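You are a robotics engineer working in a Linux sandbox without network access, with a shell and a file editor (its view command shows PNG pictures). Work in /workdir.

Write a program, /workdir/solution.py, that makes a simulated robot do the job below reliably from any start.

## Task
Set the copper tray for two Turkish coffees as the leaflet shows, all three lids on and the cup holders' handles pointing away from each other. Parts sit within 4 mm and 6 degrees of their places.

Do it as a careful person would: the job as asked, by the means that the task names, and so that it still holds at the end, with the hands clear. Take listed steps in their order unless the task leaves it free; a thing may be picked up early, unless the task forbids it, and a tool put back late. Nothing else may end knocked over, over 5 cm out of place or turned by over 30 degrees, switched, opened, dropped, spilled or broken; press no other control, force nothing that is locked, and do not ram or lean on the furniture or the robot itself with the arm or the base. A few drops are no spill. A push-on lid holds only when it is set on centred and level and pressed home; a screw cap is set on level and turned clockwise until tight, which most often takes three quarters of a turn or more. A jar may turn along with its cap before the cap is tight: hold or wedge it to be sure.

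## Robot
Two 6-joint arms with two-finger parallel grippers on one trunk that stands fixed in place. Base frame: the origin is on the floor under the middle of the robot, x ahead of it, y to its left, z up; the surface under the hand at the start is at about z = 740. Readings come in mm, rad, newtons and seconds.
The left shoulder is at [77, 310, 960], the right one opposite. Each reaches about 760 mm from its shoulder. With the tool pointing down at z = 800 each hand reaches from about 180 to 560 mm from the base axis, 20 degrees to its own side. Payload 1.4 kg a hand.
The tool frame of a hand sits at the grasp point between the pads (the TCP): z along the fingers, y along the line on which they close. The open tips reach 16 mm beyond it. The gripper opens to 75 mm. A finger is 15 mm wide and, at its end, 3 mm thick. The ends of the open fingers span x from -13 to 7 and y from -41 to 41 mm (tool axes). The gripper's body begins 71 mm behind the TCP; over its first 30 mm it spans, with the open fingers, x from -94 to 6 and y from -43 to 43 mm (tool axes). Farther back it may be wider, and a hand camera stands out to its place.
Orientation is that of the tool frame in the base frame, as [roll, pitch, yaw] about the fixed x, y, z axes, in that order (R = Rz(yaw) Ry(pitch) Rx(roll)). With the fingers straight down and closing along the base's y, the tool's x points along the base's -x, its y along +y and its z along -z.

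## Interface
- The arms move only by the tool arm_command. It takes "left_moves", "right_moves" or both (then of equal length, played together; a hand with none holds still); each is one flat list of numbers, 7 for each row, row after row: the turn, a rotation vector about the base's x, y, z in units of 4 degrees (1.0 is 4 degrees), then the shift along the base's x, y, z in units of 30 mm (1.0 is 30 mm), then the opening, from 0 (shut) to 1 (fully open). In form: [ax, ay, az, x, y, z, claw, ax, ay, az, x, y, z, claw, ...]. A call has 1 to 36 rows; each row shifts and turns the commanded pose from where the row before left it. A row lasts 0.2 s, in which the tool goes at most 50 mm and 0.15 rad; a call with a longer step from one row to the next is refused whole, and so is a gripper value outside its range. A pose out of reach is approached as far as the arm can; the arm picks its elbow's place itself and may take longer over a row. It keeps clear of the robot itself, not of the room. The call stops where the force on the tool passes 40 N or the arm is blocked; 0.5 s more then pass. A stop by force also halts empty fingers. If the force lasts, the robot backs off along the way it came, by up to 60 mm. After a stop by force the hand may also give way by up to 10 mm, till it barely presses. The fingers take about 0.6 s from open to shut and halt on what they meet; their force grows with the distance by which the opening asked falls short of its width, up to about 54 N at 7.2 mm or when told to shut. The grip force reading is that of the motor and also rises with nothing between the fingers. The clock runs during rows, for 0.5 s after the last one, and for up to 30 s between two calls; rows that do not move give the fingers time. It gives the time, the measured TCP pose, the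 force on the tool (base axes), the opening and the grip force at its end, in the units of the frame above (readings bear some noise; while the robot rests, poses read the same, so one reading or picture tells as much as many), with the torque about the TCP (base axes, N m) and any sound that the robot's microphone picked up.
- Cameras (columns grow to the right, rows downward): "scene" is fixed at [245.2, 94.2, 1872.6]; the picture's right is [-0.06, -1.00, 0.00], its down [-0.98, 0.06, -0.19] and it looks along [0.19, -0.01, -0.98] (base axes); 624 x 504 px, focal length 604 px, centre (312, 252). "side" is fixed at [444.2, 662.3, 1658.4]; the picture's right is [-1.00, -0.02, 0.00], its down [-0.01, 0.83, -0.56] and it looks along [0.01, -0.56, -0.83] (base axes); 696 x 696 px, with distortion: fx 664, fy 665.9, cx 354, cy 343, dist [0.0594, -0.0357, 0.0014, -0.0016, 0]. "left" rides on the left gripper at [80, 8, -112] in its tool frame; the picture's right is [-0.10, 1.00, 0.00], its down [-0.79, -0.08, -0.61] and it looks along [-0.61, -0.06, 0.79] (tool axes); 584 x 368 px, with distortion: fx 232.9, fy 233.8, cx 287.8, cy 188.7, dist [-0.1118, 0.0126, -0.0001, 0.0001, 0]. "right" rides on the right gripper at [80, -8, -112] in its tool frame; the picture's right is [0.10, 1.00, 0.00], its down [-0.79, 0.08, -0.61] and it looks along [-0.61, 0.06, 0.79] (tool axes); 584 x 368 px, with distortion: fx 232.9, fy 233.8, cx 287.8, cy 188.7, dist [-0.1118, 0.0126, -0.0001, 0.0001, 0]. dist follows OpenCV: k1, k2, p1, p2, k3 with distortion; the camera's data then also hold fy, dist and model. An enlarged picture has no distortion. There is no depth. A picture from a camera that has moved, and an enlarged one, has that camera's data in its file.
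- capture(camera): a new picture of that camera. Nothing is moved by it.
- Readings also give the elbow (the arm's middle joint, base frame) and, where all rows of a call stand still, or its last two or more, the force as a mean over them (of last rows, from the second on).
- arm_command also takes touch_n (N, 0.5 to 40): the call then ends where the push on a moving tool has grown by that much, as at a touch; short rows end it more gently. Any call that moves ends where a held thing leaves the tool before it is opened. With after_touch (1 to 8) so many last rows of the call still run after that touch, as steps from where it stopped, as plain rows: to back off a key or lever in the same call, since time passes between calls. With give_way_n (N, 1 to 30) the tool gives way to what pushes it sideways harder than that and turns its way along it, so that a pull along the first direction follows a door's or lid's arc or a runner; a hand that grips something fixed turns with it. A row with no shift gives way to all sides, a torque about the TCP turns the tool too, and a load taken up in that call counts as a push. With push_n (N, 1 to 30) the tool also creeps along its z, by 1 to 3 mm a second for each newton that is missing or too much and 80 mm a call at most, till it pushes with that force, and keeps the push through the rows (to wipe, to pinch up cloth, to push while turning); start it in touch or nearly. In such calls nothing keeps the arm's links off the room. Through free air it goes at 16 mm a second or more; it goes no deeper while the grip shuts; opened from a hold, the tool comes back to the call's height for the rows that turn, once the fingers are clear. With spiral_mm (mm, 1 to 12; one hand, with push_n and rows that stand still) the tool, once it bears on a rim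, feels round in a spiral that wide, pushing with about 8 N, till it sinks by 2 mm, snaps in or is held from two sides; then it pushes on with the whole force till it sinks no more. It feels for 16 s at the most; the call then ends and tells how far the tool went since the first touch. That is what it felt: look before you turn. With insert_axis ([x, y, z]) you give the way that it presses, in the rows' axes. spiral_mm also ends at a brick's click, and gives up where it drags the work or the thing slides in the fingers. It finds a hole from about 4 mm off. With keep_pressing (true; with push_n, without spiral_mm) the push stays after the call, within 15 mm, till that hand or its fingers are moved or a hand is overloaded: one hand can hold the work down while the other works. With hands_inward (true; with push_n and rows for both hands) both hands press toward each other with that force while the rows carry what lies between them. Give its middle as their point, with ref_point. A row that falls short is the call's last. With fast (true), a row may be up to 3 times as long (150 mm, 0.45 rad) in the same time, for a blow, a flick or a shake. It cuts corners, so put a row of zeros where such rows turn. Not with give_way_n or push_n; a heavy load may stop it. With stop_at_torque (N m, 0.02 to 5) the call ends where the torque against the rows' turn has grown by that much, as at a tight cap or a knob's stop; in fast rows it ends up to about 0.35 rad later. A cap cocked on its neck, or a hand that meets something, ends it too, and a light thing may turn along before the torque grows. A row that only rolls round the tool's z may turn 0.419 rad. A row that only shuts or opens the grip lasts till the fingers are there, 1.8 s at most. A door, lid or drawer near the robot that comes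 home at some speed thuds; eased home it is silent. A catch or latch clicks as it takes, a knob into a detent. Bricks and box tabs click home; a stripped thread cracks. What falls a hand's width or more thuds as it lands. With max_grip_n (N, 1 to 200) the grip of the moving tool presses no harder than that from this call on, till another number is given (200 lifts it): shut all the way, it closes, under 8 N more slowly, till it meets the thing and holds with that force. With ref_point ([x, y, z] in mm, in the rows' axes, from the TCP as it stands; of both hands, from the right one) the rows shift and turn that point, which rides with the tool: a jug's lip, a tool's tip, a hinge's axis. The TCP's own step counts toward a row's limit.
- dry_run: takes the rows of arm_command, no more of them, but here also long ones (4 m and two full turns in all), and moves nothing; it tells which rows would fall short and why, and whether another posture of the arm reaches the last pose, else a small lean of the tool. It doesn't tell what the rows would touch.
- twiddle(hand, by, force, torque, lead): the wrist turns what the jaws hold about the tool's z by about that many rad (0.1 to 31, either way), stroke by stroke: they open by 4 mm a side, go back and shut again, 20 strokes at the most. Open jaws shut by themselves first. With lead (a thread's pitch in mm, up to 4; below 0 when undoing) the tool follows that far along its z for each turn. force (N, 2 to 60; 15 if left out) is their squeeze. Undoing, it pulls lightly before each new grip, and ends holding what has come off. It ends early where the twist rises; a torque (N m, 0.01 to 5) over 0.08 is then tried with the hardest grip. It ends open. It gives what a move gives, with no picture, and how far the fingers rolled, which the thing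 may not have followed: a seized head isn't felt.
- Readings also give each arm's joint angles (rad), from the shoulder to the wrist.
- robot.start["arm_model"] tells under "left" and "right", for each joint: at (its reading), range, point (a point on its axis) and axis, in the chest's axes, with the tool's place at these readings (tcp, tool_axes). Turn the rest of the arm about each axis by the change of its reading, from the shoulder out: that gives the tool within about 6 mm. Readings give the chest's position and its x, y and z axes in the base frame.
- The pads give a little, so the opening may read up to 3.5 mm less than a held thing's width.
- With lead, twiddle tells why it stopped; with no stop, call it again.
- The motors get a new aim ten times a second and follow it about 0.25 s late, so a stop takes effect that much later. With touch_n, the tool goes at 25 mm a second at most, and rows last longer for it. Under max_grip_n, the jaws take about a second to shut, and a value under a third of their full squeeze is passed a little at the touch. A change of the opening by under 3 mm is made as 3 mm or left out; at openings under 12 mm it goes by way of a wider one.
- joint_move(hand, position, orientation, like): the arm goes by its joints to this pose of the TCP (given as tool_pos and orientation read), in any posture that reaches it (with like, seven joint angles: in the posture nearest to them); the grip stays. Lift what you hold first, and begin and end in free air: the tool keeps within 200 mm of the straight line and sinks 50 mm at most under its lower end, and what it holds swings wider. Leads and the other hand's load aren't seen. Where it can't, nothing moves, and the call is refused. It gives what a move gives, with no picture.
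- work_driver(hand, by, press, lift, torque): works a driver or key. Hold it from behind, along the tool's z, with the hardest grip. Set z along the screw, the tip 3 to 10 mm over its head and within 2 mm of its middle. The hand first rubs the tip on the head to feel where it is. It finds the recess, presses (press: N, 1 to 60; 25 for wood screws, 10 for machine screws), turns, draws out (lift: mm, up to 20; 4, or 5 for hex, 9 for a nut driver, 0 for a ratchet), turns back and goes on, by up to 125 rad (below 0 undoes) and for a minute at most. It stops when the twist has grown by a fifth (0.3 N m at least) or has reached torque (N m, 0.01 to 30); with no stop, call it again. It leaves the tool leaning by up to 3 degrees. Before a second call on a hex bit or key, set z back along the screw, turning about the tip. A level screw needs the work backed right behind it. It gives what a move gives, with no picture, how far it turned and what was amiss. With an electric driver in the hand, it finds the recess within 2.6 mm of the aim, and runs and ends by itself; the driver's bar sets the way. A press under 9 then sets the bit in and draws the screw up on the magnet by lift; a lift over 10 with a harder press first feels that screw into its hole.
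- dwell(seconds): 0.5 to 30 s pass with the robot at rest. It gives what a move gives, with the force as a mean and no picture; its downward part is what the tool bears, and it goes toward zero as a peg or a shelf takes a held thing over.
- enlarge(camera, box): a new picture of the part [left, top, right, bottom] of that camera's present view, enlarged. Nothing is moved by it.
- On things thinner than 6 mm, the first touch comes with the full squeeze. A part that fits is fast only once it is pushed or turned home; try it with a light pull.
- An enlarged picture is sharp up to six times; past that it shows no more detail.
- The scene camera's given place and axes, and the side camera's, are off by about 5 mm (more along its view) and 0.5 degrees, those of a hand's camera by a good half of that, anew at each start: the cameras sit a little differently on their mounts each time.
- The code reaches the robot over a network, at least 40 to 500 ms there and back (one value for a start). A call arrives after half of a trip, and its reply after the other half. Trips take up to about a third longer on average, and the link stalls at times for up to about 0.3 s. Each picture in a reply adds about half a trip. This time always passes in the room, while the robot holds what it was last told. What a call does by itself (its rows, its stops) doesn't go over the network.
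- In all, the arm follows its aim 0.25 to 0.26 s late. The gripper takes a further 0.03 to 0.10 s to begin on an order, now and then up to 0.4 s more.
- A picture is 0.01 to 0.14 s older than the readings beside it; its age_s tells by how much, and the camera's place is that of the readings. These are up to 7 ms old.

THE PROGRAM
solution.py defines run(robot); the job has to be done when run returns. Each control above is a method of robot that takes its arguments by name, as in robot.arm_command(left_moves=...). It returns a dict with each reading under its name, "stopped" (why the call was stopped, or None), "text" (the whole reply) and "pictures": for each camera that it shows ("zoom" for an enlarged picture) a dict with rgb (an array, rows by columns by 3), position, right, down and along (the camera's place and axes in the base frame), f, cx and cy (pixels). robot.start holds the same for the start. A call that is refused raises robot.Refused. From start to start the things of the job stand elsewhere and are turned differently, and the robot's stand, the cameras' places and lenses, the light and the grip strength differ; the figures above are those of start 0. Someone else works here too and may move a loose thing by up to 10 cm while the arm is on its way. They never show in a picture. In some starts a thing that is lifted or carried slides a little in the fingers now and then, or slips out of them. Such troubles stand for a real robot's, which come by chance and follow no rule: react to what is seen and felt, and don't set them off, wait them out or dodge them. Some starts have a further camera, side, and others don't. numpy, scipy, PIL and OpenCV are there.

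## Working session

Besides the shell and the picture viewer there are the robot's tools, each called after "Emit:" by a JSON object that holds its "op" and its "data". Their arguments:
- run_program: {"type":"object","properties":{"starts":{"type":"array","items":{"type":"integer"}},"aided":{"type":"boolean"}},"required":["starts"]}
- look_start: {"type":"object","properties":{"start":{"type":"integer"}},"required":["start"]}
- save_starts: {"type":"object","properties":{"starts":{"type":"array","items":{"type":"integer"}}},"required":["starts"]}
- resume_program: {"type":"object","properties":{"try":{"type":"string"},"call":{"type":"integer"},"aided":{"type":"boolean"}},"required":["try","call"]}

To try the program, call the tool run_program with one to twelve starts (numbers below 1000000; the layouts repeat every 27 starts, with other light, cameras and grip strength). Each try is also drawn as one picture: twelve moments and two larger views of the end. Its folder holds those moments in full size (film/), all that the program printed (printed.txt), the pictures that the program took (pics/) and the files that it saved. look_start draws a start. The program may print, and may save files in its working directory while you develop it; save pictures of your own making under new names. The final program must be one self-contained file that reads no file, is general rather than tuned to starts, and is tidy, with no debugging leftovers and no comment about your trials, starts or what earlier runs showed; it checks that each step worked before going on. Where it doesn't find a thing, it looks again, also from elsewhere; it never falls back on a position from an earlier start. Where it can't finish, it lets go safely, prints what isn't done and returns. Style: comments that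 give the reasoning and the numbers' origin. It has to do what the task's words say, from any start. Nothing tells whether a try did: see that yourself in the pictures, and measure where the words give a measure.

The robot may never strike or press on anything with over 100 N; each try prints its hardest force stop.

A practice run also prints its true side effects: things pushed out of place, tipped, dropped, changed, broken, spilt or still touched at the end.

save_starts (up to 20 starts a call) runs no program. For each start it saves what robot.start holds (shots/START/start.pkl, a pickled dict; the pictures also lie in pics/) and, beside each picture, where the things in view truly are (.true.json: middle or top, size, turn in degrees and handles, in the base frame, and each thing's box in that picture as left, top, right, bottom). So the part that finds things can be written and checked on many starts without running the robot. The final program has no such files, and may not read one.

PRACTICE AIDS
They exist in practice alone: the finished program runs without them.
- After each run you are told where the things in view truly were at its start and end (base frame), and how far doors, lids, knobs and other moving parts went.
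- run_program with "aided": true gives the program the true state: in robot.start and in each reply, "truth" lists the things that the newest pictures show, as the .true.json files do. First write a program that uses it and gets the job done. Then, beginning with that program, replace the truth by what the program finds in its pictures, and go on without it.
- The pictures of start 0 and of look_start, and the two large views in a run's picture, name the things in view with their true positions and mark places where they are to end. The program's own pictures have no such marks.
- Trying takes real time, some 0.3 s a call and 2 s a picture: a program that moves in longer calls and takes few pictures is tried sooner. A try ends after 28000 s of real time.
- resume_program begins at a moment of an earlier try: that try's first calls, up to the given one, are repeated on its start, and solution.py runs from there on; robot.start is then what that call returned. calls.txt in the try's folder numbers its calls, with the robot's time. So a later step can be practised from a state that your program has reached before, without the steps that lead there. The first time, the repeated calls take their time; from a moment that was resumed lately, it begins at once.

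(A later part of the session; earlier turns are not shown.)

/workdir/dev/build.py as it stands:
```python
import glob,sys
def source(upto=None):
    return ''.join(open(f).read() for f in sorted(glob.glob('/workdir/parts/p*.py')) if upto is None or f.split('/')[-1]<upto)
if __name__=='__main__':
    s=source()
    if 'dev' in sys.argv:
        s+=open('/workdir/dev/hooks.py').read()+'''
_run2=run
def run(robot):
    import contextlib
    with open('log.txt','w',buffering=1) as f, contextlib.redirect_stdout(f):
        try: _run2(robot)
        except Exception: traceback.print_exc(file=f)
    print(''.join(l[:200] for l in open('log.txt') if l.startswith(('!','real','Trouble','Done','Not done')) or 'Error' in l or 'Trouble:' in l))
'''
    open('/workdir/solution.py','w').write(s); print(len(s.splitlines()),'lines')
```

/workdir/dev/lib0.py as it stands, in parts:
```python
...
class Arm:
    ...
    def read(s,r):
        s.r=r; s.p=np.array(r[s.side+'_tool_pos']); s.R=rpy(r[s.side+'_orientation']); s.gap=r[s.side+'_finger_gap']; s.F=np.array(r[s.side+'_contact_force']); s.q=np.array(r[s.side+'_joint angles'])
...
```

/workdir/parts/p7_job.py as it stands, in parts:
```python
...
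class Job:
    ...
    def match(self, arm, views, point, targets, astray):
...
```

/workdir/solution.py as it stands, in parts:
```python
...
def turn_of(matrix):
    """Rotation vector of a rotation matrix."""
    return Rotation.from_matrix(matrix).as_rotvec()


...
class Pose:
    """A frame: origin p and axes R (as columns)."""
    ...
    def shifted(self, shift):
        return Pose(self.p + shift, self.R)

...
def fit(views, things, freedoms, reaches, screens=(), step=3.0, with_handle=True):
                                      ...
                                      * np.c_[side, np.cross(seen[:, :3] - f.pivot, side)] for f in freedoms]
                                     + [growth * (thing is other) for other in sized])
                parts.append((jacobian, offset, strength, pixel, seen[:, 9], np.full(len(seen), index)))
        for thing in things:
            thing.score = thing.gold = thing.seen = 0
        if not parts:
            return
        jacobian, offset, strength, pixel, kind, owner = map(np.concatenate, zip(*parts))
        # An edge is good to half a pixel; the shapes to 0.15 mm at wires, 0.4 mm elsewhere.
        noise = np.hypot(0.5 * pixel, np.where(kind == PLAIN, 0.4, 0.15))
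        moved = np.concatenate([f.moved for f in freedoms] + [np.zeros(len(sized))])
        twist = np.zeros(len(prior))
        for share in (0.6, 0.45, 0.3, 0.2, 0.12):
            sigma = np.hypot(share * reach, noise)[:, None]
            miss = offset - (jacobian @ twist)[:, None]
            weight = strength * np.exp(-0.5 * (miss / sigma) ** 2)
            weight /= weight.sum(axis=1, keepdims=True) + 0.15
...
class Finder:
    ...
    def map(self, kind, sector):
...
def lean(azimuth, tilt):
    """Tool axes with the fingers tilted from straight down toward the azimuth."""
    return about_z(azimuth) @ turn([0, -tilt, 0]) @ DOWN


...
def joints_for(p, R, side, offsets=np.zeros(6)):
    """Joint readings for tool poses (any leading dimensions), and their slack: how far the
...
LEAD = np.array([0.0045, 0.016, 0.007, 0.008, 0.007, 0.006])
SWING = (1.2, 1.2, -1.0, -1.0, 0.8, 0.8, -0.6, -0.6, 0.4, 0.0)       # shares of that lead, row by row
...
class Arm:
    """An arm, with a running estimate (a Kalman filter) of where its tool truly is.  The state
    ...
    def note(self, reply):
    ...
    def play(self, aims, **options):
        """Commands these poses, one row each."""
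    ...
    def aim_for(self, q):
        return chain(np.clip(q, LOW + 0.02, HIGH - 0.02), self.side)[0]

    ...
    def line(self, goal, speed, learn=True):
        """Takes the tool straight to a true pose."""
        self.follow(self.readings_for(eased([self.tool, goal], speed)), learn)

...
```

```bash
cd /workdir; cp -r parts parts_bak6; cat > dev/exp_sync.py <<'E'

np.set_printoptions(precision=1,suppress=True,linewidth=170)
def run(robot):
    arm=Arm(robot,1)
    def dither(tag):
        q=joints_for(arm.aim.p,arm.aim.R,1)[0]
        arm.play([arm.aim_for(q+s*1.5*LEAD) for s in SWING]+[arm.aim]*3)
        print(tag,'read-aim',arm.read.p-arm.aim.p,np.degrees(turn_of(arm.read.R@arm.aim.R.T)))
    def sync(goal,like=True):
        k=dict(like=list(map(float,np.insert(arm.q,2,0)))) if like else {}
        r=robot.joint_move(hand='left',position=goal.p.tolist(),orientation=Rotation.from_matrix(goal.R).as_euler('xyz').tolist(),**k)
        arm.note(r); arm.aim=goal; print(r['text'][:400].replace('\n',' | '),'clock',r['clock'])
        print(arm.q*57.3,np.array(r['left_joint angles'])*57.3)
    park=Pose([150,560,1000],lean(1.2,0))
    arm.line(park,30); dither('first'); dither('again')
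    P=arm.aim
    sync(P); dither('synced')
    try: arm.play([arm.aim.shifted(np.array([300,500,0.]))])
    except Trouble as t: print(t)
    arm.line(park,30); dither('after reach'); dither('again')
    sync(arm.aim); dither('synced')
    # a deliberate offset
    arm.aim=arm.aim.shifted(np.array([5.,5,-10])); arm.line(park,30); dither('offset')
    sync(arm.aim); dither('synced')
    sync(arm.aim,False); dither('synced')
    arm.line(Pose([400,200,900],lean(0.2,0.5)),30); dither('elsewhere'); sync(arm.aim); dither('synced')
E
python - <<'E'
import sys; sys.path.insert(0,'dev')
from build import source
open('solution.py','w').write(source('p6')+open('dev/exp_sync.py').read())
E
```

```text
(no output)
```

Emit:
{"op": "run_program", "data": {"starts": [0], "aided": true}}

```text
start 0: the program ran to its end; ended at 52 s after 21 calls; force stops 0; side effects: none; picture: runs/039_start0/film.png
truly, at the start (base frame, mm): copper coffee tray middle [455.0, 69.0, 747.0], turned -179.0 degrees; metal saucer middle [441.0, 249.0, 756.0], turned -80.0 degrees; cup holder middle [423.0, 426.0, 769.0], turned 4.0 degrees; porcelain cup middle [550.0, 300.0, 770.0], turned -90.0 degrees; small cup lid middle [583.0, 441.0, 770.0], turned 106.0 degrees; small water glass middle [675.0, 380.0, 784.0], turned -8.0 degrees; metal saucer middle [403.0, -143.0, 756.0], turned 60.0 degrees; cup holder middle [445.0, -317.0, 769.0], turned -20.0 degrees; porcelain cup middle [535.0, -188.0, 770.0], turned 24.0 degrees; small cup lid middle [543.0, -266.0, 770.0], turned -88.0 degrees; small water glass middle [649.0, -373.0, 760.0], turned -178.0 degrees; footed sweet bowl middle [643.0, 305.0, 770.0], turned -90.0 degrees; large sweet lid middle [632.0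, -158.0, 776.0], turned -88.0 degrees; sweets board middle [536.0, -211.0, 744.0], turned -88.0 degrees; cup board middle [545.0, 355.0, 744.0], turned -90.0 degrees
truly, at the end (base frame, mm): copper coffee tray middle [455.0, 69.0, 747.0], turned -179.0 degrees; metal saucer middle [441.0, 249.0, 756.0], turned -80.0 degrees; cup holder middle [423.0, 426.0, 769.0], turned 4.0 degrees; porcelain cup middle [550.0, 300.0, 770.0], turned -90.0 degrees; small cup lid middle [583.0, 441.0, 770.0], turned 106.0 degrees; small water glass middle [675.0, 380.0, 784.0], turned -8.0 degrees; metal saucer middle [403.0, -143.0, 756.0], turned 60.0 degrees; cup holder middle [445.0, -317.0, 769.0], turned -20.0 degrees; porcelain cup middle [535.0, -188.0, 770.0], turned 24.0 degrees; small cup lid middle [543.0, -266.0, 770.0], turned -88.0 degrees; small water glass middle [649.0, -373.0, 760.0], turned -178.0 degrees; footed sweet bowl middle [643.0, 305.0, 770.0], turned -90.0 degrees; large sweet lid middle [632.0, -158.0, 776.0], turned -88.0 degrees; cup board middle [545.0, 355.0, 744.0], turned -90.0 degrees; sweets board middle [536.0, -211.0, 744.0], turned -88.0 degrees; coffee service leaflet middle [800.0, 65.0, 873.0], turned -90.0 degrees
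rm was stopped: out of reach
after reach read-aim [ 1.7 -0.8 -1.7] [-0.4  0.   0.2]
again read-aim [ 2.1 -0.6 -2.3] [-0.7  0.1  0.4]
clock: 24.2 | left_tool_pos: [147.9, 561.0, 1001.2] | left_orientation: [3.134, 0.011, -1.943] | left_contact_force: [0.0, 1.1, 0.7] | left_torque: [-0.03, 0.03, 0.04] | left_finger_gap: 74.9 | left_grasp_force: 0.1 | left_joint angles: [-1.236, 0.173, 0.0, 1.552, 1.407, 1.576, -0.037] | left_elbow: [82.0, 361.9, 1220.3] | right_tool_pos: [340.4, -200.7, 976.6] | right_orientation: [3.129, 0.008, 3.142] | right_contact clock 24.2
[-70.8   9.9  88.9  80.6  90.4  -2.1] [-70.8   9.9   0.   88.9  80.6  90.3  -2.1]
synced read-aim [ 0.3 -0.2  0.2] [ 0.1  0.  -0.1]
offset read-aim [-4.6 -5.4 10. ] [-0.2 -0.1 -0. ]
clock: 32.7 | left_tool_pos: [150.3, 560.0, 1002.7] | left_orientation: [-3.135, -0.005, -1.944] | left_contact_force: [-0.5, -0.3, 0.7] | left_torque: [-0.04, 0.02, -0.05] | left_finger_gap: 74.9 | left_grasp_force: 0.1 | left_joint angles: [-1.234, 0.188, 0.0, 1.529, 1.429, 1.564, -0.037] | left_elbow: [83.0, 366.1, 1219.0] | right_tool_pos: [340.4, -200.7, 976.6] | right_orientation: [3.129, 0.008, 3.142] | right_co clock 32.7
[-70.7  10.8  87.7  81.9  89.6  -2.1] [-70.7  10.8   0.   87.6  81.9  89.6  -2.1]
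synced read-aim [-0.2 -0.3 -0.6] [-0.   0.2 -0.2]
clock: 36.9 | left_tool_pos: [151.4, 559.0, 997.9] | left_orientation: [-3.138, -0.015, -1.946] | left_contact_force: [-1.2, -0.5, -1.0] | left_torque: [0.02, 0.01, -0.02] | left_finger_gap: 74.9 | left_grasp_force: 0.1 | left_joint angles: [-1.229, 0.194, 0.0, 1.545, 1.419, 1.567, -0.033] | left_elbow: [84.1, 366.9, 1219.0] | right_tool_pos: [340.4, -200.7, 976.6] | right_orientation: [3.129, 0.008, 3.142] | right_con clock 36.9
[-70.4  11.1  88.5  81.3  89.8  -1.9] [-70.4  11.1   0.   88.5  81.3  89.8  -1.9]
synced read-aim [-0.  -0.7 -0.2] [-0.1  0.2 -0. ]
elsewhere read-aim [-0.1  0.1 -1.1] [-0.   0.1  0.1]
clock: 48.5 | left_tool_pos: [403.8, 198.2, 895.2] | left_orientation: [3.134, 0.506, -2.955] | left_contact_force: [-0.1, 0.7, -0.3] | left_torque: [-0.01, -0.04, -0.01] | left_finger_gap: 74.9 | left_grasp_force: 0.1 | left_joint angles: [0.351, 0.138, 0.0, 2.051, 0.513, 1.829, 0.483] | left_elbow: [113.1, 281.1, 1222.0] | right_tool_pos: [340.4, -200.7, 976.6] | right_orientation: [3.129, 0.008, 3.142] | right_conta clock 48.5
[ 20.1   7.9 117.4  29.5 104.8  27.6] [ 20.1   7.9   0.  117.5  29.4 104.8  27.7]
synced read-aim [-1.   0.1 -1.8] [ 0.1  0.3 -0.1]
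```

```bash
cd /workdir; for f in $(grep -l "left the tool" runs/*/log.txt); do echo "== $f"; grep -v "^      =" $f | grep -B3 "left the tool" | cut -c1-130; done 2>/dev/null | head -120; ls runs | wc -l
```

```text
== runs/033_start1/log.txt
   fingers 0 gap 50.8
   L106 c460 eye [-0.1 -0.1  0. ] [-0. -0. -0.] | holder[ 0.5 -0.6  1.2][ 0.3 -1.   0.4] | cup lid:0.18/8 holder:0.78/154
   L107 c463 eye [0. 0. 0.] [0. 0. 0.] | holder[ 0.  -0.2 -0.3][1.2 0.3 0. ] | holder:0.79/152
Trouble: the left arm was stopped: stopped in row 6 (left hand): the held thing left the tool; the commanded pose is now the measu
== runs/035_start56/log.txt
   L100 c424 eye [ 0.3 -0.3  0.4] [ 0.1 -0.  -0.1] | holder[ 0.  0. -0.][-0.   0.   0.1] | cup lid:0.81/114 holder:0.77/123 cup:0.
   trim [-1.7  0.7  0.5] -> [0.3 0.2 0.5] 1
   fingers 0 gap 51.2
Trouble: the right arm was stopped: stopped in row 6 (right hand): the held thing left the tool; the commanded pose is now the mea
== runs/036_start75/log.txt
   trim [-0.6 -0.5  0.7] -> [-0.6  0.8  0.7] 4
   fingers 0 gap 11.0
   L138 c632 eye [0. 0. 0.] [0. 0. 0.] | cup lid[-0.1 -0.8  0.2][0.2 0.  0. ] | cup lid:0.80/62
Trouble: the left arm was stopped: stopped in row 9 (left hand): the held thing left the tool; the commanded pose is now the measu
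== runs/038_start56/log.txt
   trim [ 0.7  0.7 -0.5] -> [-0.2  0.1 -0.8] 2
   fingers 0 gap 57.0
   L17 c87 eye [ 0.2  0.  -0.3] [-0.   0.2 -0. ] | bowl[ 0.2  0.4 -0. ][0.5 0.4 0. ] | tray:0.65/120 saucer:0.62/86 cup:0.68/56 gl
Trouble: the left arm was stopped: stopped in row 6 (left hand): the held thing left the tool; the commanded pose is now the measu
--
   L174 c897 eye [ 0.  -0.1 -0. ] [-0. -0.  0.] | cup[-0.   0.1  0. ][0. 0. 0.] | cup:0.79/99
   trim [-0.3  0.2  0.3] -> [-0.3  0.2  0.3] 0
   fingers 0 gap 48.3
Trouble: the right arm was stopped: stopped in row 7 (right hand): the held thing left the tool; the commanded pose is now the mea
== runs/038_start58/log.txt
   trim [-0.2 -0.4 -0.7] -> [-0.2 -0.4 -0.7] 0
   fingers 0 gap 49.0
   L6 c48 eye [-0.5  1.6 -1. ] [ 0.1 -0.3 -0.2] | cup[-0.2 -0.2  1.2][-0.4 -0.8  0. ] | tray:0.60/156 saucer:0.79/26 glass:0.54/14
Trouble: the left arm was stopped: stopped in row 9 (left hand): the held thing left the tool; the commanded pose is now the measu
== runs/038_start67/log.txt
   trim [ 0.4 -0.4 -0.9] -> [ 0.4 -0.4 -0.9] 0
   fingers 0 gap 57.3
   L17 c84 eye [-0.   0.6 -0.4] [-0.1  0.1 -0. ] | bowl[-0.3 -0.6 -1. ][ 0.2 -0.2 -0.2] | cup lid:0.71/107 glass:0.67/144 bowl:0.7
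Trouble: the left arm was stopped: stopped in row 28 (left hand): the held thing left the tool; the commanded pose is now the meas
39
```

```bash
cd /workdir; python - <<'E'
import glob,re,collections,numpy as np
G=collections.defaultdict(list)
for f in glob.glob('runs/03[3-8]*/log.txt'):
    cur=None
    for l in open(f):
        m=re.match(r'CHOOSE c\d+ t\d+ ([a-z ]+) \[',l)
        if m: cur=m.group(1)
        m=re.match(r'   fingers 0 gap ([\d.]+)',l)
        if m and cur: G[cur].append(float(m.group(1))); cur=None
for k,v in G.items(): print(k,len(v),np.percentile(v,[0,2,10,50,90,98,100]).round(1))
E
cat parts/p1_shapes*
```

```text
bowl 32 [56.4 56.4 56.6 57.6 58.1 58.3 58.4]
bowl lid 31 [10.4 10.5 10.6 10.9 11.  11.1 11.2]
glass 65 [37.8 38.2 42.3 43.  43.7 44.1 44.1]
saucer 57 [2.2 2.2 2.3 2.8 3.2 3.5 3.5]
holder 70 [49.1 50.3 50.7 51.3 51.9 52.1 52.2]
cup 60 [48.  48.  48.3 49.  49.6 49.8 52.1]
cup lid 74 [ 0.   0.   0.  10.9 11.  11.1 11.2]


# ------------------------------------------------------------------ the parts' shapes
# All sizes were measured in enlarged pictures.  A part's frame has its origin in the
# middle of its foot and z along its axis; a holder's handle lies along +x.

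PLAIN, WIRE, GOLD_EDGE = 0, 1, 2     # an edge of any colour, a gold tube, a knob's outline


def circle(radius, z, step, middle=(0.0, 0.0)):
    """Points, tangents and outward normals round a level circle."""
    n = max(10, int(2 * math.pi * radius / step))
    a = (np.arange(n) + 0.5) * 2 * math.pi / n
    out = np.c_[np.cos(a), np.sin(a), np.zeros(n)]
    return out * radius + [*middle, z], np.c_[-out[:, 1], out[:, 0], np.zeros(n)], out


def along_line(corners, step):
    """Evenly spaced points and tangents along a polygon line."""
    corners = np.asarray(corners, float)
    s = np.r_[0, np.cumsum(np.linalg.norm(np.diff(corners, axis=0), axis=1))]
    n = max(1, int(round(s[-1] / step)))
    at = (np.arange(n) + 0.5) * s[-1] / n
    k = np.searchsorted(s, at) - 1
    tangents = unit(corners[k + 1] - corners[k])
    return corners[k] + tangents * (at - s[k])[:, None], tangents


def edge_rows(points, tangents, normals, kind, width):
    """Edge samples as rows: point, tangent, outward normal, kind, half width."""
    n = len(points)
    return np.c_[points, tangents, normals, np.full(n, kind), np.full(n, width)]


class Shape:
    """A body of revolution.

    outline: (r, z) from the middle of the foot outward and up;  hollow: (r, z) of the
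    inside, from the rim down;  wires: (r, z, tube radius) of gold rings;  creases:
    (r, z) of other circles that show;  knob: height from which the outline is gold;
    rests: the tilts of its axis (degrees) at which a long side of its convex hull is level.
    """

    def __init__(self, name, outline, rests, hollow=(), wires=(), creases=(), knob=None,
                 handle=None, clear=False):
        self.name, self.wires, self.creases = name, wires, creases
        self.knob, self.handle, self.clear = knob, handle, clear
        self.outline, self.rests = np.array(outline, float), np.radians(rests)
        self.radius = max([self.outline[:, 0].max()] + [r + t for r, _, t in wires])
        self.height = max([self.outline[:, 1].max()] + [z + t for _, z, t in wires])
        self.foot = self.outline[1, 0]
        self.middle = np.array([0.0, 0.0, self.height / 2])
        self.bound = math.hypot(self.radius, self.height / 2)
        # Signed distance to the material over (r, z), in cells of a quarter mm.
        cut = np.array(list(outline) + list(hollow), float)
        solid = np.zeros((4 * 200, 4 * 120), np.uint8)
        cv2.fillPoly(solid, [np.round((cut + [0, 60]) * 4).astype(np.int32)], 1)
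        for r, z, t in wires:
            cv2.circle(solid, (round(r * 4), round((z + 60) * 4)), round(t * 4), 1, -1)
        self.field = (cv2.distanceTransform(1 - solid, cv2.DIST_L2, 5)
                      - cv2.distanceTransform(solid, cv2.DIST_L2, 5)) / 4

    def drop(self, R):
        """How far the lowest point lies under the origin when the part has the axes R."""
        return float(np.max(self.outline @ [math.hypot(R[0, 2], R[1, 2]), -R[2, 2]]))

    def resting(self, xy, height, azimuth=0.0, tilt=0.0):
        """The pose with the middle over xy, the lowest point at that height, and the axis
        tilted toward the azimuth."""
        R = about_z(azimuth) @ turn([0, tilt, 0])
        return Pose([*(np.asarray(xy)[:2] - (R @ self.middle)[:2]), height + self.drop(R)], R)

    def hull_points(self):
        """Points all round the outside, for the test of what a held part would touch."""
        return np.vstack([circle(r, z, 12.0)[0] for r, z in along_line(self.outline, 10.0)[0]]
                         + [circle(*self.outline[self.outline[:, 0].argmax()], 8.0)[0], circle(self.foot, 0, 8.0)[0]]
                         + ([self.handle] if self.handle else []))

    def distance(self, points, with_handle=True):
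        """Distance of points (own frame) from the body, negative inside it."""
        r = np.hypot(points[..., 0], points[..., 1])
        rows = np.clip((points[..., 2] + 60) * 4 + 0.5, 0, 799).astype(np.intp)
        d = self.field[rows, np.minimum(r * 4 + 0.5, 479).astype(np.intp)]
        return np.minimum(d, handle_distance(points)) if self.handle and with_handle else d

    def hides(self, points, eye):
        """Which of the points (own frame) the body hides from the eye."""
        hidden = np.zeros(len(points), bool)
        rays, lengths = unit(eye - points), np.linalg.norm(eye - points, axis=1)
        nearest = np.sum((self.middle - points) * rays, axis=1)
        miss = np.linalg.norm(points + rays * nearest[:, None] - self.middle, axis=1)
        near = (miss < self.bound) & (nearest > -self.bound) & (nearest < lengths)
        if near.any() and not (self.clear and unit(eye)[2] > -0.6):      # a glass's thick foot lets little through
            s = nearest[near, None] + np.arange(-self.bound, self.bound, 1.0)
            d = self.distance(points[near, None] + rays[near, None] * s[..., None], with_handle=False)
            hidden[near] = ((d < -0.6) & (s > 1.0)).any(axis=1)
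        return hidden

    def edges(self, eye, step, with_handle=True):
        """The edges as seen from the eye (own frame), hidden ones included."""
        rows = [edge_rows(*circle(r, z, step), WIRE, t) for r, z, t in self.wires]
        rows += [edge_rows(*circle(r, z, step), PLAIN, 0) for r, z in self.creases]
        if self.clear and unit(eye)[2] < -0.6:     # from the foot, a glass's rim shows only as its outline
            rows = [edge_rows(*circle(*self.outline[-1], step), PLAIN, 0)]
        if self.handle is not None and with_handle:
            points, tangents = along_line(self.handle, step / 2)
            rows.append(edge_rows(points, tangents, 0 * points, WIRE, HANDLE_TUBE))
        line = self.outline
        runs = unit(np.diff(line, axis=0))
        normals = np.c_[runs[:, 1], -runs[:, 0]]
        far, azimuth = max(math.hypot(eye[0], eye[1]), 1e-6), math.atan2(eye[1], eye[0])
        for k, (nr, nz) in enumerate(normals):
            gold = self.knob is not None and line[k, 1] >= self.knob
            kind, spacing = (GOLD_EDGE, step / 2.5) if gold else (PLAIN, step)
            # A cone shows its outline along the two lines where the rays graze it.
            if abs(nr) > 1e-3 and np.linalg.norm(line[k + 1] - line[k]) > 0.4 * spacing:
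                r, z = along_line(line[k:k + 2], spacing)[0].T
                cosine = (r - nz * (eye[2] - z) / nr) / far
                seen = np.abs(cosine) < 1
                off = np.arccos(cosine[seen])
                a = azimuth + np.r_[off, -off]
                out = np.c_[np.cos(a), np.sin(a), 0 * a]
                r, z = np.tile(r[seen], 2)[:, None], np.tile(z[seen], 2)[:, None]
                rows.append(edge_rows(out * r + UP * z, out * runs[k, 0] + UP * runs[k, 1],
                                      out * nr + UP * nz, kind, 0))
            # A convex corner shows where only one of its two faces looks at the eye.
            if k and runs[k - 1, 0] * runs[k, 1] - runs[k - 1, 1] * runs[k, 0] > 0:
                points, tangents, out = circle(*line[k], spacing)
                below, above = out * normals[k - 1, 0] + UP * normals[k - 1, 1], out * nr + UP * nz
                a = np.sum(below * (eye - points), axis=1)[:, None]
                b = np.sum(above * (eye - points), axis=1)[:, None]
                seen = (a * b < 0)[:, 0]
                rows.append(edge_rows(points[seen], tangents[seen],
                                      unit(below * np.abs(b) + above * np.abs(a))[seen], kind, 0))
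        return np.vstack(rows)


HANDLE_TUBE = 2.0
HANDLE = [(x, 0, z) for x, z in [(27.8, 38.0), (37.4, 39.1), (40.3, 38.1), (42.7, 35.2),
                                 (43.1, 29.4), (40.9, 25.5), (37.9, 24.4), (26.8, 23.7)]]


def handle_distance(points):
    """Distance from a holder's handle, which counts as a disc 19 mm across."""
    disc = np.maximum(np.hypot(points[..., 0] - 35.5, points[..., 2] - 31.5) - 7.5, 0)
    return np.hypot(disc, points[..., 1]) - HANDLE_TUBE


def with_knob(dome, top):
    """A lid's outline: both domes carry the same knob, 19 mm high on its neck."""
    return dome + [(2.6, top - 19.2), (2.5, top - 15.9), (5.55, top - 12.9), (5.8, top - 6.6), (0, top)]


SAUCER = Shape('saucer', [(0, 0), (25, 0), (24.6, 4.3), (44.3, 13.2)], (0, 180),
               hollow=[(44.4, 14.5), (19, 7.7), (18, 3.8), (0, 3.8)],
               wires=[(44.8, 14.7, 1.0)], creases=[(18.9, 7.7)])
HOLDER = Shape('holder', [(0, 0), (16.6, 0), (16.7, 3.5), (7.5, 9), (15.5, 11.5), (23.8, 22.5), (26, 41)], (0, 72, 180),
               hollow=[(22.9, 41.5), (20.5, 23), (14, 13.8), (0, 13.8)],
               wires=[(26.05, 42.1, 1.0), (24.1, 23.2, 0.7)], creases=[(16.75, 3.65), (14.0, 13.8)], handle=HANDLE)
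CUP = Shape('cup', [(0, 0), (12.6, 0), (18, 5.6), (20.5, 11.5), (22.2, 19.5), (24.1, 33.9), (25.2, 44)],
            (0, 46, 80, 180), hollow=[(21.4, 44.3), (19.5, 21), (15.5, 6), (15.2, 3), (0, 3)],
            wires=[(24.3, 44.8, 1.0)], creases=[(15.2, 3.0)])
GLASS = Shape('glass', [(0, 0), (18.7, 0), (22.7, 71)], (0, 87, 180), hollow=[(20.5, 71), (17, 7), (0, 7)],
              wires=[(21.7, 71.7, 1.0), (22.15, 60.15, 0.5)], clear=True)
BOWL = Shape('bowl', [(0, 0), (21.7, 0), (22.1, 2.7), (7, 8.5), (6.9, 16.5), (27.6, 26.7), (29.6, 43)], (0, 78, 180),
             hollow=[(26, 43), (25, 28), (0, 28)], wires=[(29.4, 43.3, 1.0)])
CUP_LID = Shape('cup lid', with_knob([(0, 0), (20.7, 0), (21, 5.2), (25, 5.2), (25.7, 6.4), (24.1, 13.8),
                                      (22.1, 16.3), (11.5, 21.9)], 45.4), (0, 95, 126), knob=26)
BOWL_LID = Shape('bowl lid', with_knob([(0, 0), (25.7, 0), (25.7, 4.8), (29, 4.8), (30.2, 6.5), (28.6, 17.7),
                                        (26.5, 21.4), (17, 27.3)], 56.5), (0, 95, 126), knob=37)


class TrayShape:
    """The tray: x along its length, +y toward the glasses, origin on the table."""

    name, clear = 'tray', True
    half, corner, height, floor = np.array([149.8, 102.4]), 34.5, 13.7, 3.8
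    middle = np.array([0.0, 0.0, 5.0])
    bound = 175.0
    # Middle and radius of the raised gold rings that take the feet.
    rings = {'bowl': (0.0, 35.9, 25.2),
             'glass-': (-82.0, 57.9, 22.15), 'glass+': (82.0, 57.9, 22.15),
             'saucer-': (-88.0, -38.1, 28.15), 'saucer+': (88.0, -38.1, 28.15)}
    ring_z, ring_tube = 4.2, 1.5

    def edges(self, eye, step, with_handle=True):
        rows = [edge_rows(*circle(r, self.ring_z, step, (x, y)), WIRE, self.ring_tube)
                for x, y, r in self.rings.values()]
        # The rolled rim is a tube of 2 mm radius; only its outer side is a sure edge.
        line = []
        for k, signs in enumerate([(1, 1), (-1, 1), (-1, -1), (1, -1), (1, 1)]):
            for a in (k + np.linspace(0, 1, 7)[:1 if k == 4 else 7]) * math.pi / 2:
                xy = signs * (self.half - self.corner) + (self.corner - 2) * np.array([math.cos(a), math.sin(a)])
                line.append([*xy, self.height - 2])
        points, tangents = along_line(line, 3 * step)
        outward = np.cross(tangents, UP)
        free = np.sum(outward * unit(eye - points), axis=1) < 0.15       # no wall shows below it
        return np.vstack(rows + [edge_rows(points, tangents, outward, PLAIN, 2.0)[free]])

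    def hides(self, points, eye):
        return np.zeros(len(points), bool)

    def outside(self, points):
        """How far points (own frame) are outside the rim, seen from above."""
        d = np.abs(points[..., :2]) - (self.half - self.corner)
        return np.linalg.norm(np.maximum(d, 0), axis=-1) + np.minimum(d.max(axis=-1), 0) - self.corner

    def distance(self, points):
        """Distance from the floor, or from the rim, which is 8 mm wide with its slope."""
        outside = self.outside(points)
        floor = np.where(outside < 0, points[..., 2] - self.floor, np.inf)
        return np.minimum(floor, np.hypot(np.maximum(np.abs(outside + 4) - 4, 0),
                                          np.maximum(points[..., 2] - self.height, 0)))


TRAY = TrayShape()


class HandShape:
    """The gripper in its tool frame, as its own and the other hand's camera show it.  A finger
    is a wedge: straight at x = 7, with a flat pad 12.5 mm wide at the tip."""

    name, tip, middle = 'hand', 14.2, np.zeros(3)
    heights = [-71, -55, -50, -40, -27, -13.5, tip]
    far_side = [-94, -94, -85, -60, -38, -27.2, -6]
    thickness = [26, 25, 23, 18.5, 13, 7.1, 2.3]

    def __init__(self, gap):
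        self.gap = gap

    def edges(self, eye, step, with_handle=True):
        """The outline of the open fingers: the pad's tip and far side, and the finger's back."""
        rows = []
        for line, normal in (([(-37.4, 0, -27), (-6, 0, self.tip), (6.5, 0, self.tip)], (0, -1, 0)),
                             ([(6.9, 2.3, 13.5), (6.9, 7.1, -13.5), (6.9, 19, -42)], (0, 1, 0)),
                             ([(6.5, 0, self.tip), (6.5, 2, self.tip)], (0, 0, 1))):
            for mirror in ([1, 1, 1], [1, -1, 1]):
                points, tangents = along_line((np.array(line) + [0, self.gap / 2, 0]) * mirror,
                                              step / 4 if normal[2] else step)
                rows.append(edge_rows(points, tangents, 0 * points + np.multiply(normal, mirror), PLAIN, 0))
        return np.vstack(rows)

    def hides(self, points, eye):
        rays = points - eye
        first = (8 - eye[0]) / np.minimum(rays[:, 0], -1e-6)
        last = np.minimum.reduce([np.ones(len(rays)), (self.tip + 1 - eye[2]) / np.maximum(rays[:, 2], 1e-6),
                                  (-95 - eye[0]) / np.minimum(rays[:, 0], -1e-6)])
        s = first[:, None] + (last - first)[:, None] * np.linspace(0, 1, 30)
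        x, y, z = np.moveaxis(eye + rays[:, None] * s[..., None], 2, 0)
        y = np.abs(y) - self.gap / 2
        finger = ((y > -0.8) & (y < np.interp(z, self.heights, self.thickness) + 1.5)
                  & (x > np.interp(z, self.heights, self.far_side) - 1.5))
        return (first < last) & (finger | ((z < -58) & (y < 30))).any(axis=1)

    def balls(self, camera):
        """Rows of x, y, z, radius that cover the hand.  Away from the tips the radii hold a
        margin, since an error of the hand's tilt counts more there."""
        rows = []
        for z in (self.tip + 1, 8, 0, -9, -19, -30, -42, -55, -70):
            far, thick = np.interp(z, self.heights, self.far_side), np.interp(z, self.heights, self.thickness)
            margin = max(0.0, -z / 14)
            for x in np.linspace(far, 7, 2 + int((7 - far) / (9 + 2 * margin))):
                rows += [(x, sign * (self.gap / 2 + y), z, margin) for sign in (1, -1) for y in (0, thick)]
        rows += [(x, y, -86, 21) for x in (-79, -56, -32, -9) for y in (-29, 0, 29)]
        rows += [(-44, 0, z, 48) for z in (-125, -166)]
        rows += [(*(camera * [k, 1, 1] + [4, 0, -4]), 14 if k < 1 else 25) for k in (0.25, 0.5, 0.75, 1)]
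        return np.array(rows, float)


FOUND = 0.45         # a part in plain view scores 0.5 to 0.95, its outline on a bare place under 0.35


class Thing:
    """A shape at a pose."""

    def __init__(self, shape, pose):
        self.shape, self.pose = shape, pose
        self.score = self.gold = self.seen = 0       # how well it showed in the last fit
        self.flat = False                            # known to stand level on a known height
        self.doubted = False                         # a hand's camera has missed it at this pose

    @property
    def middle(self):
        return self.pose.out(self.shape.middle)

    @property
    def tilt(self):
        return degrees_between(self.pose.axis, UP)

    @property
    def lying(self):
        return self.tilt > 45

    @property
    def lowest(self):
        return self.pose.p[2] - self.shape.drop(self.pose.R)

    def settle(self, height, within):
        """Lays the part on a level at that height, if it is within so many degrees of a way to rest
        there.  A lying holder may be propped up by its handle."""
        tilt, (x, y, _) = math.radians(self.tilt), self.pose.axis
        rest = min(self.shape.rests, key=lambda rest: abs(rest - tilt))
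        self.flat = abs(rest - tilt) < math.radians(within) and not (self.shape.handle and self.lying)
        if self.flat:
            self.pose = self.pose.turned(swing(self.pose.axis, direction(math.atan2(y, x), rest)), self.middle)
            self.pose.p[2] = height + self.shape.drop(self.pose.R)

    def hides(self, points, eye):
        return self.shape.hides(self.pose.into(points), self.pose.into(eye))

    def edges(self, eye, step, screens=(), with_handle=True, handle_only=False):
        """The edges that the eye sees, in the base frame; screens may hide some."""
        rows = self.shape.edges(self.pose.into(eye), step, with_handle)
        if handle_only:
            rows = rows[rows[:, 10] == HANDLE_TUBE]
        rows[:, 0:3] = self.pose.out(rows[:, 0:3])
        rows[:, 3:6] = rows[:, 3:6] @ self.pose.R.T
        rows[:, 6:9] = rows[:, 6:9] @ self.pose.R.T
        rows = rows[np.abs(np.sum(rows[:, 3:6] * unit(eye - rows[:, :3]), axis=1)) < 0.97]
        for screen in [s for s in screens if s is not self] + [self] * isinstance(self.shape, Shape):
            lifted = rows[:, :3] + 0.3 * rows[:, 6:9] + unit(eye - rows[:, :3]) * rows[:, 10:11] / 2
            rows = rows[~screen.hides(lifted, eye)]
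        return rows
```

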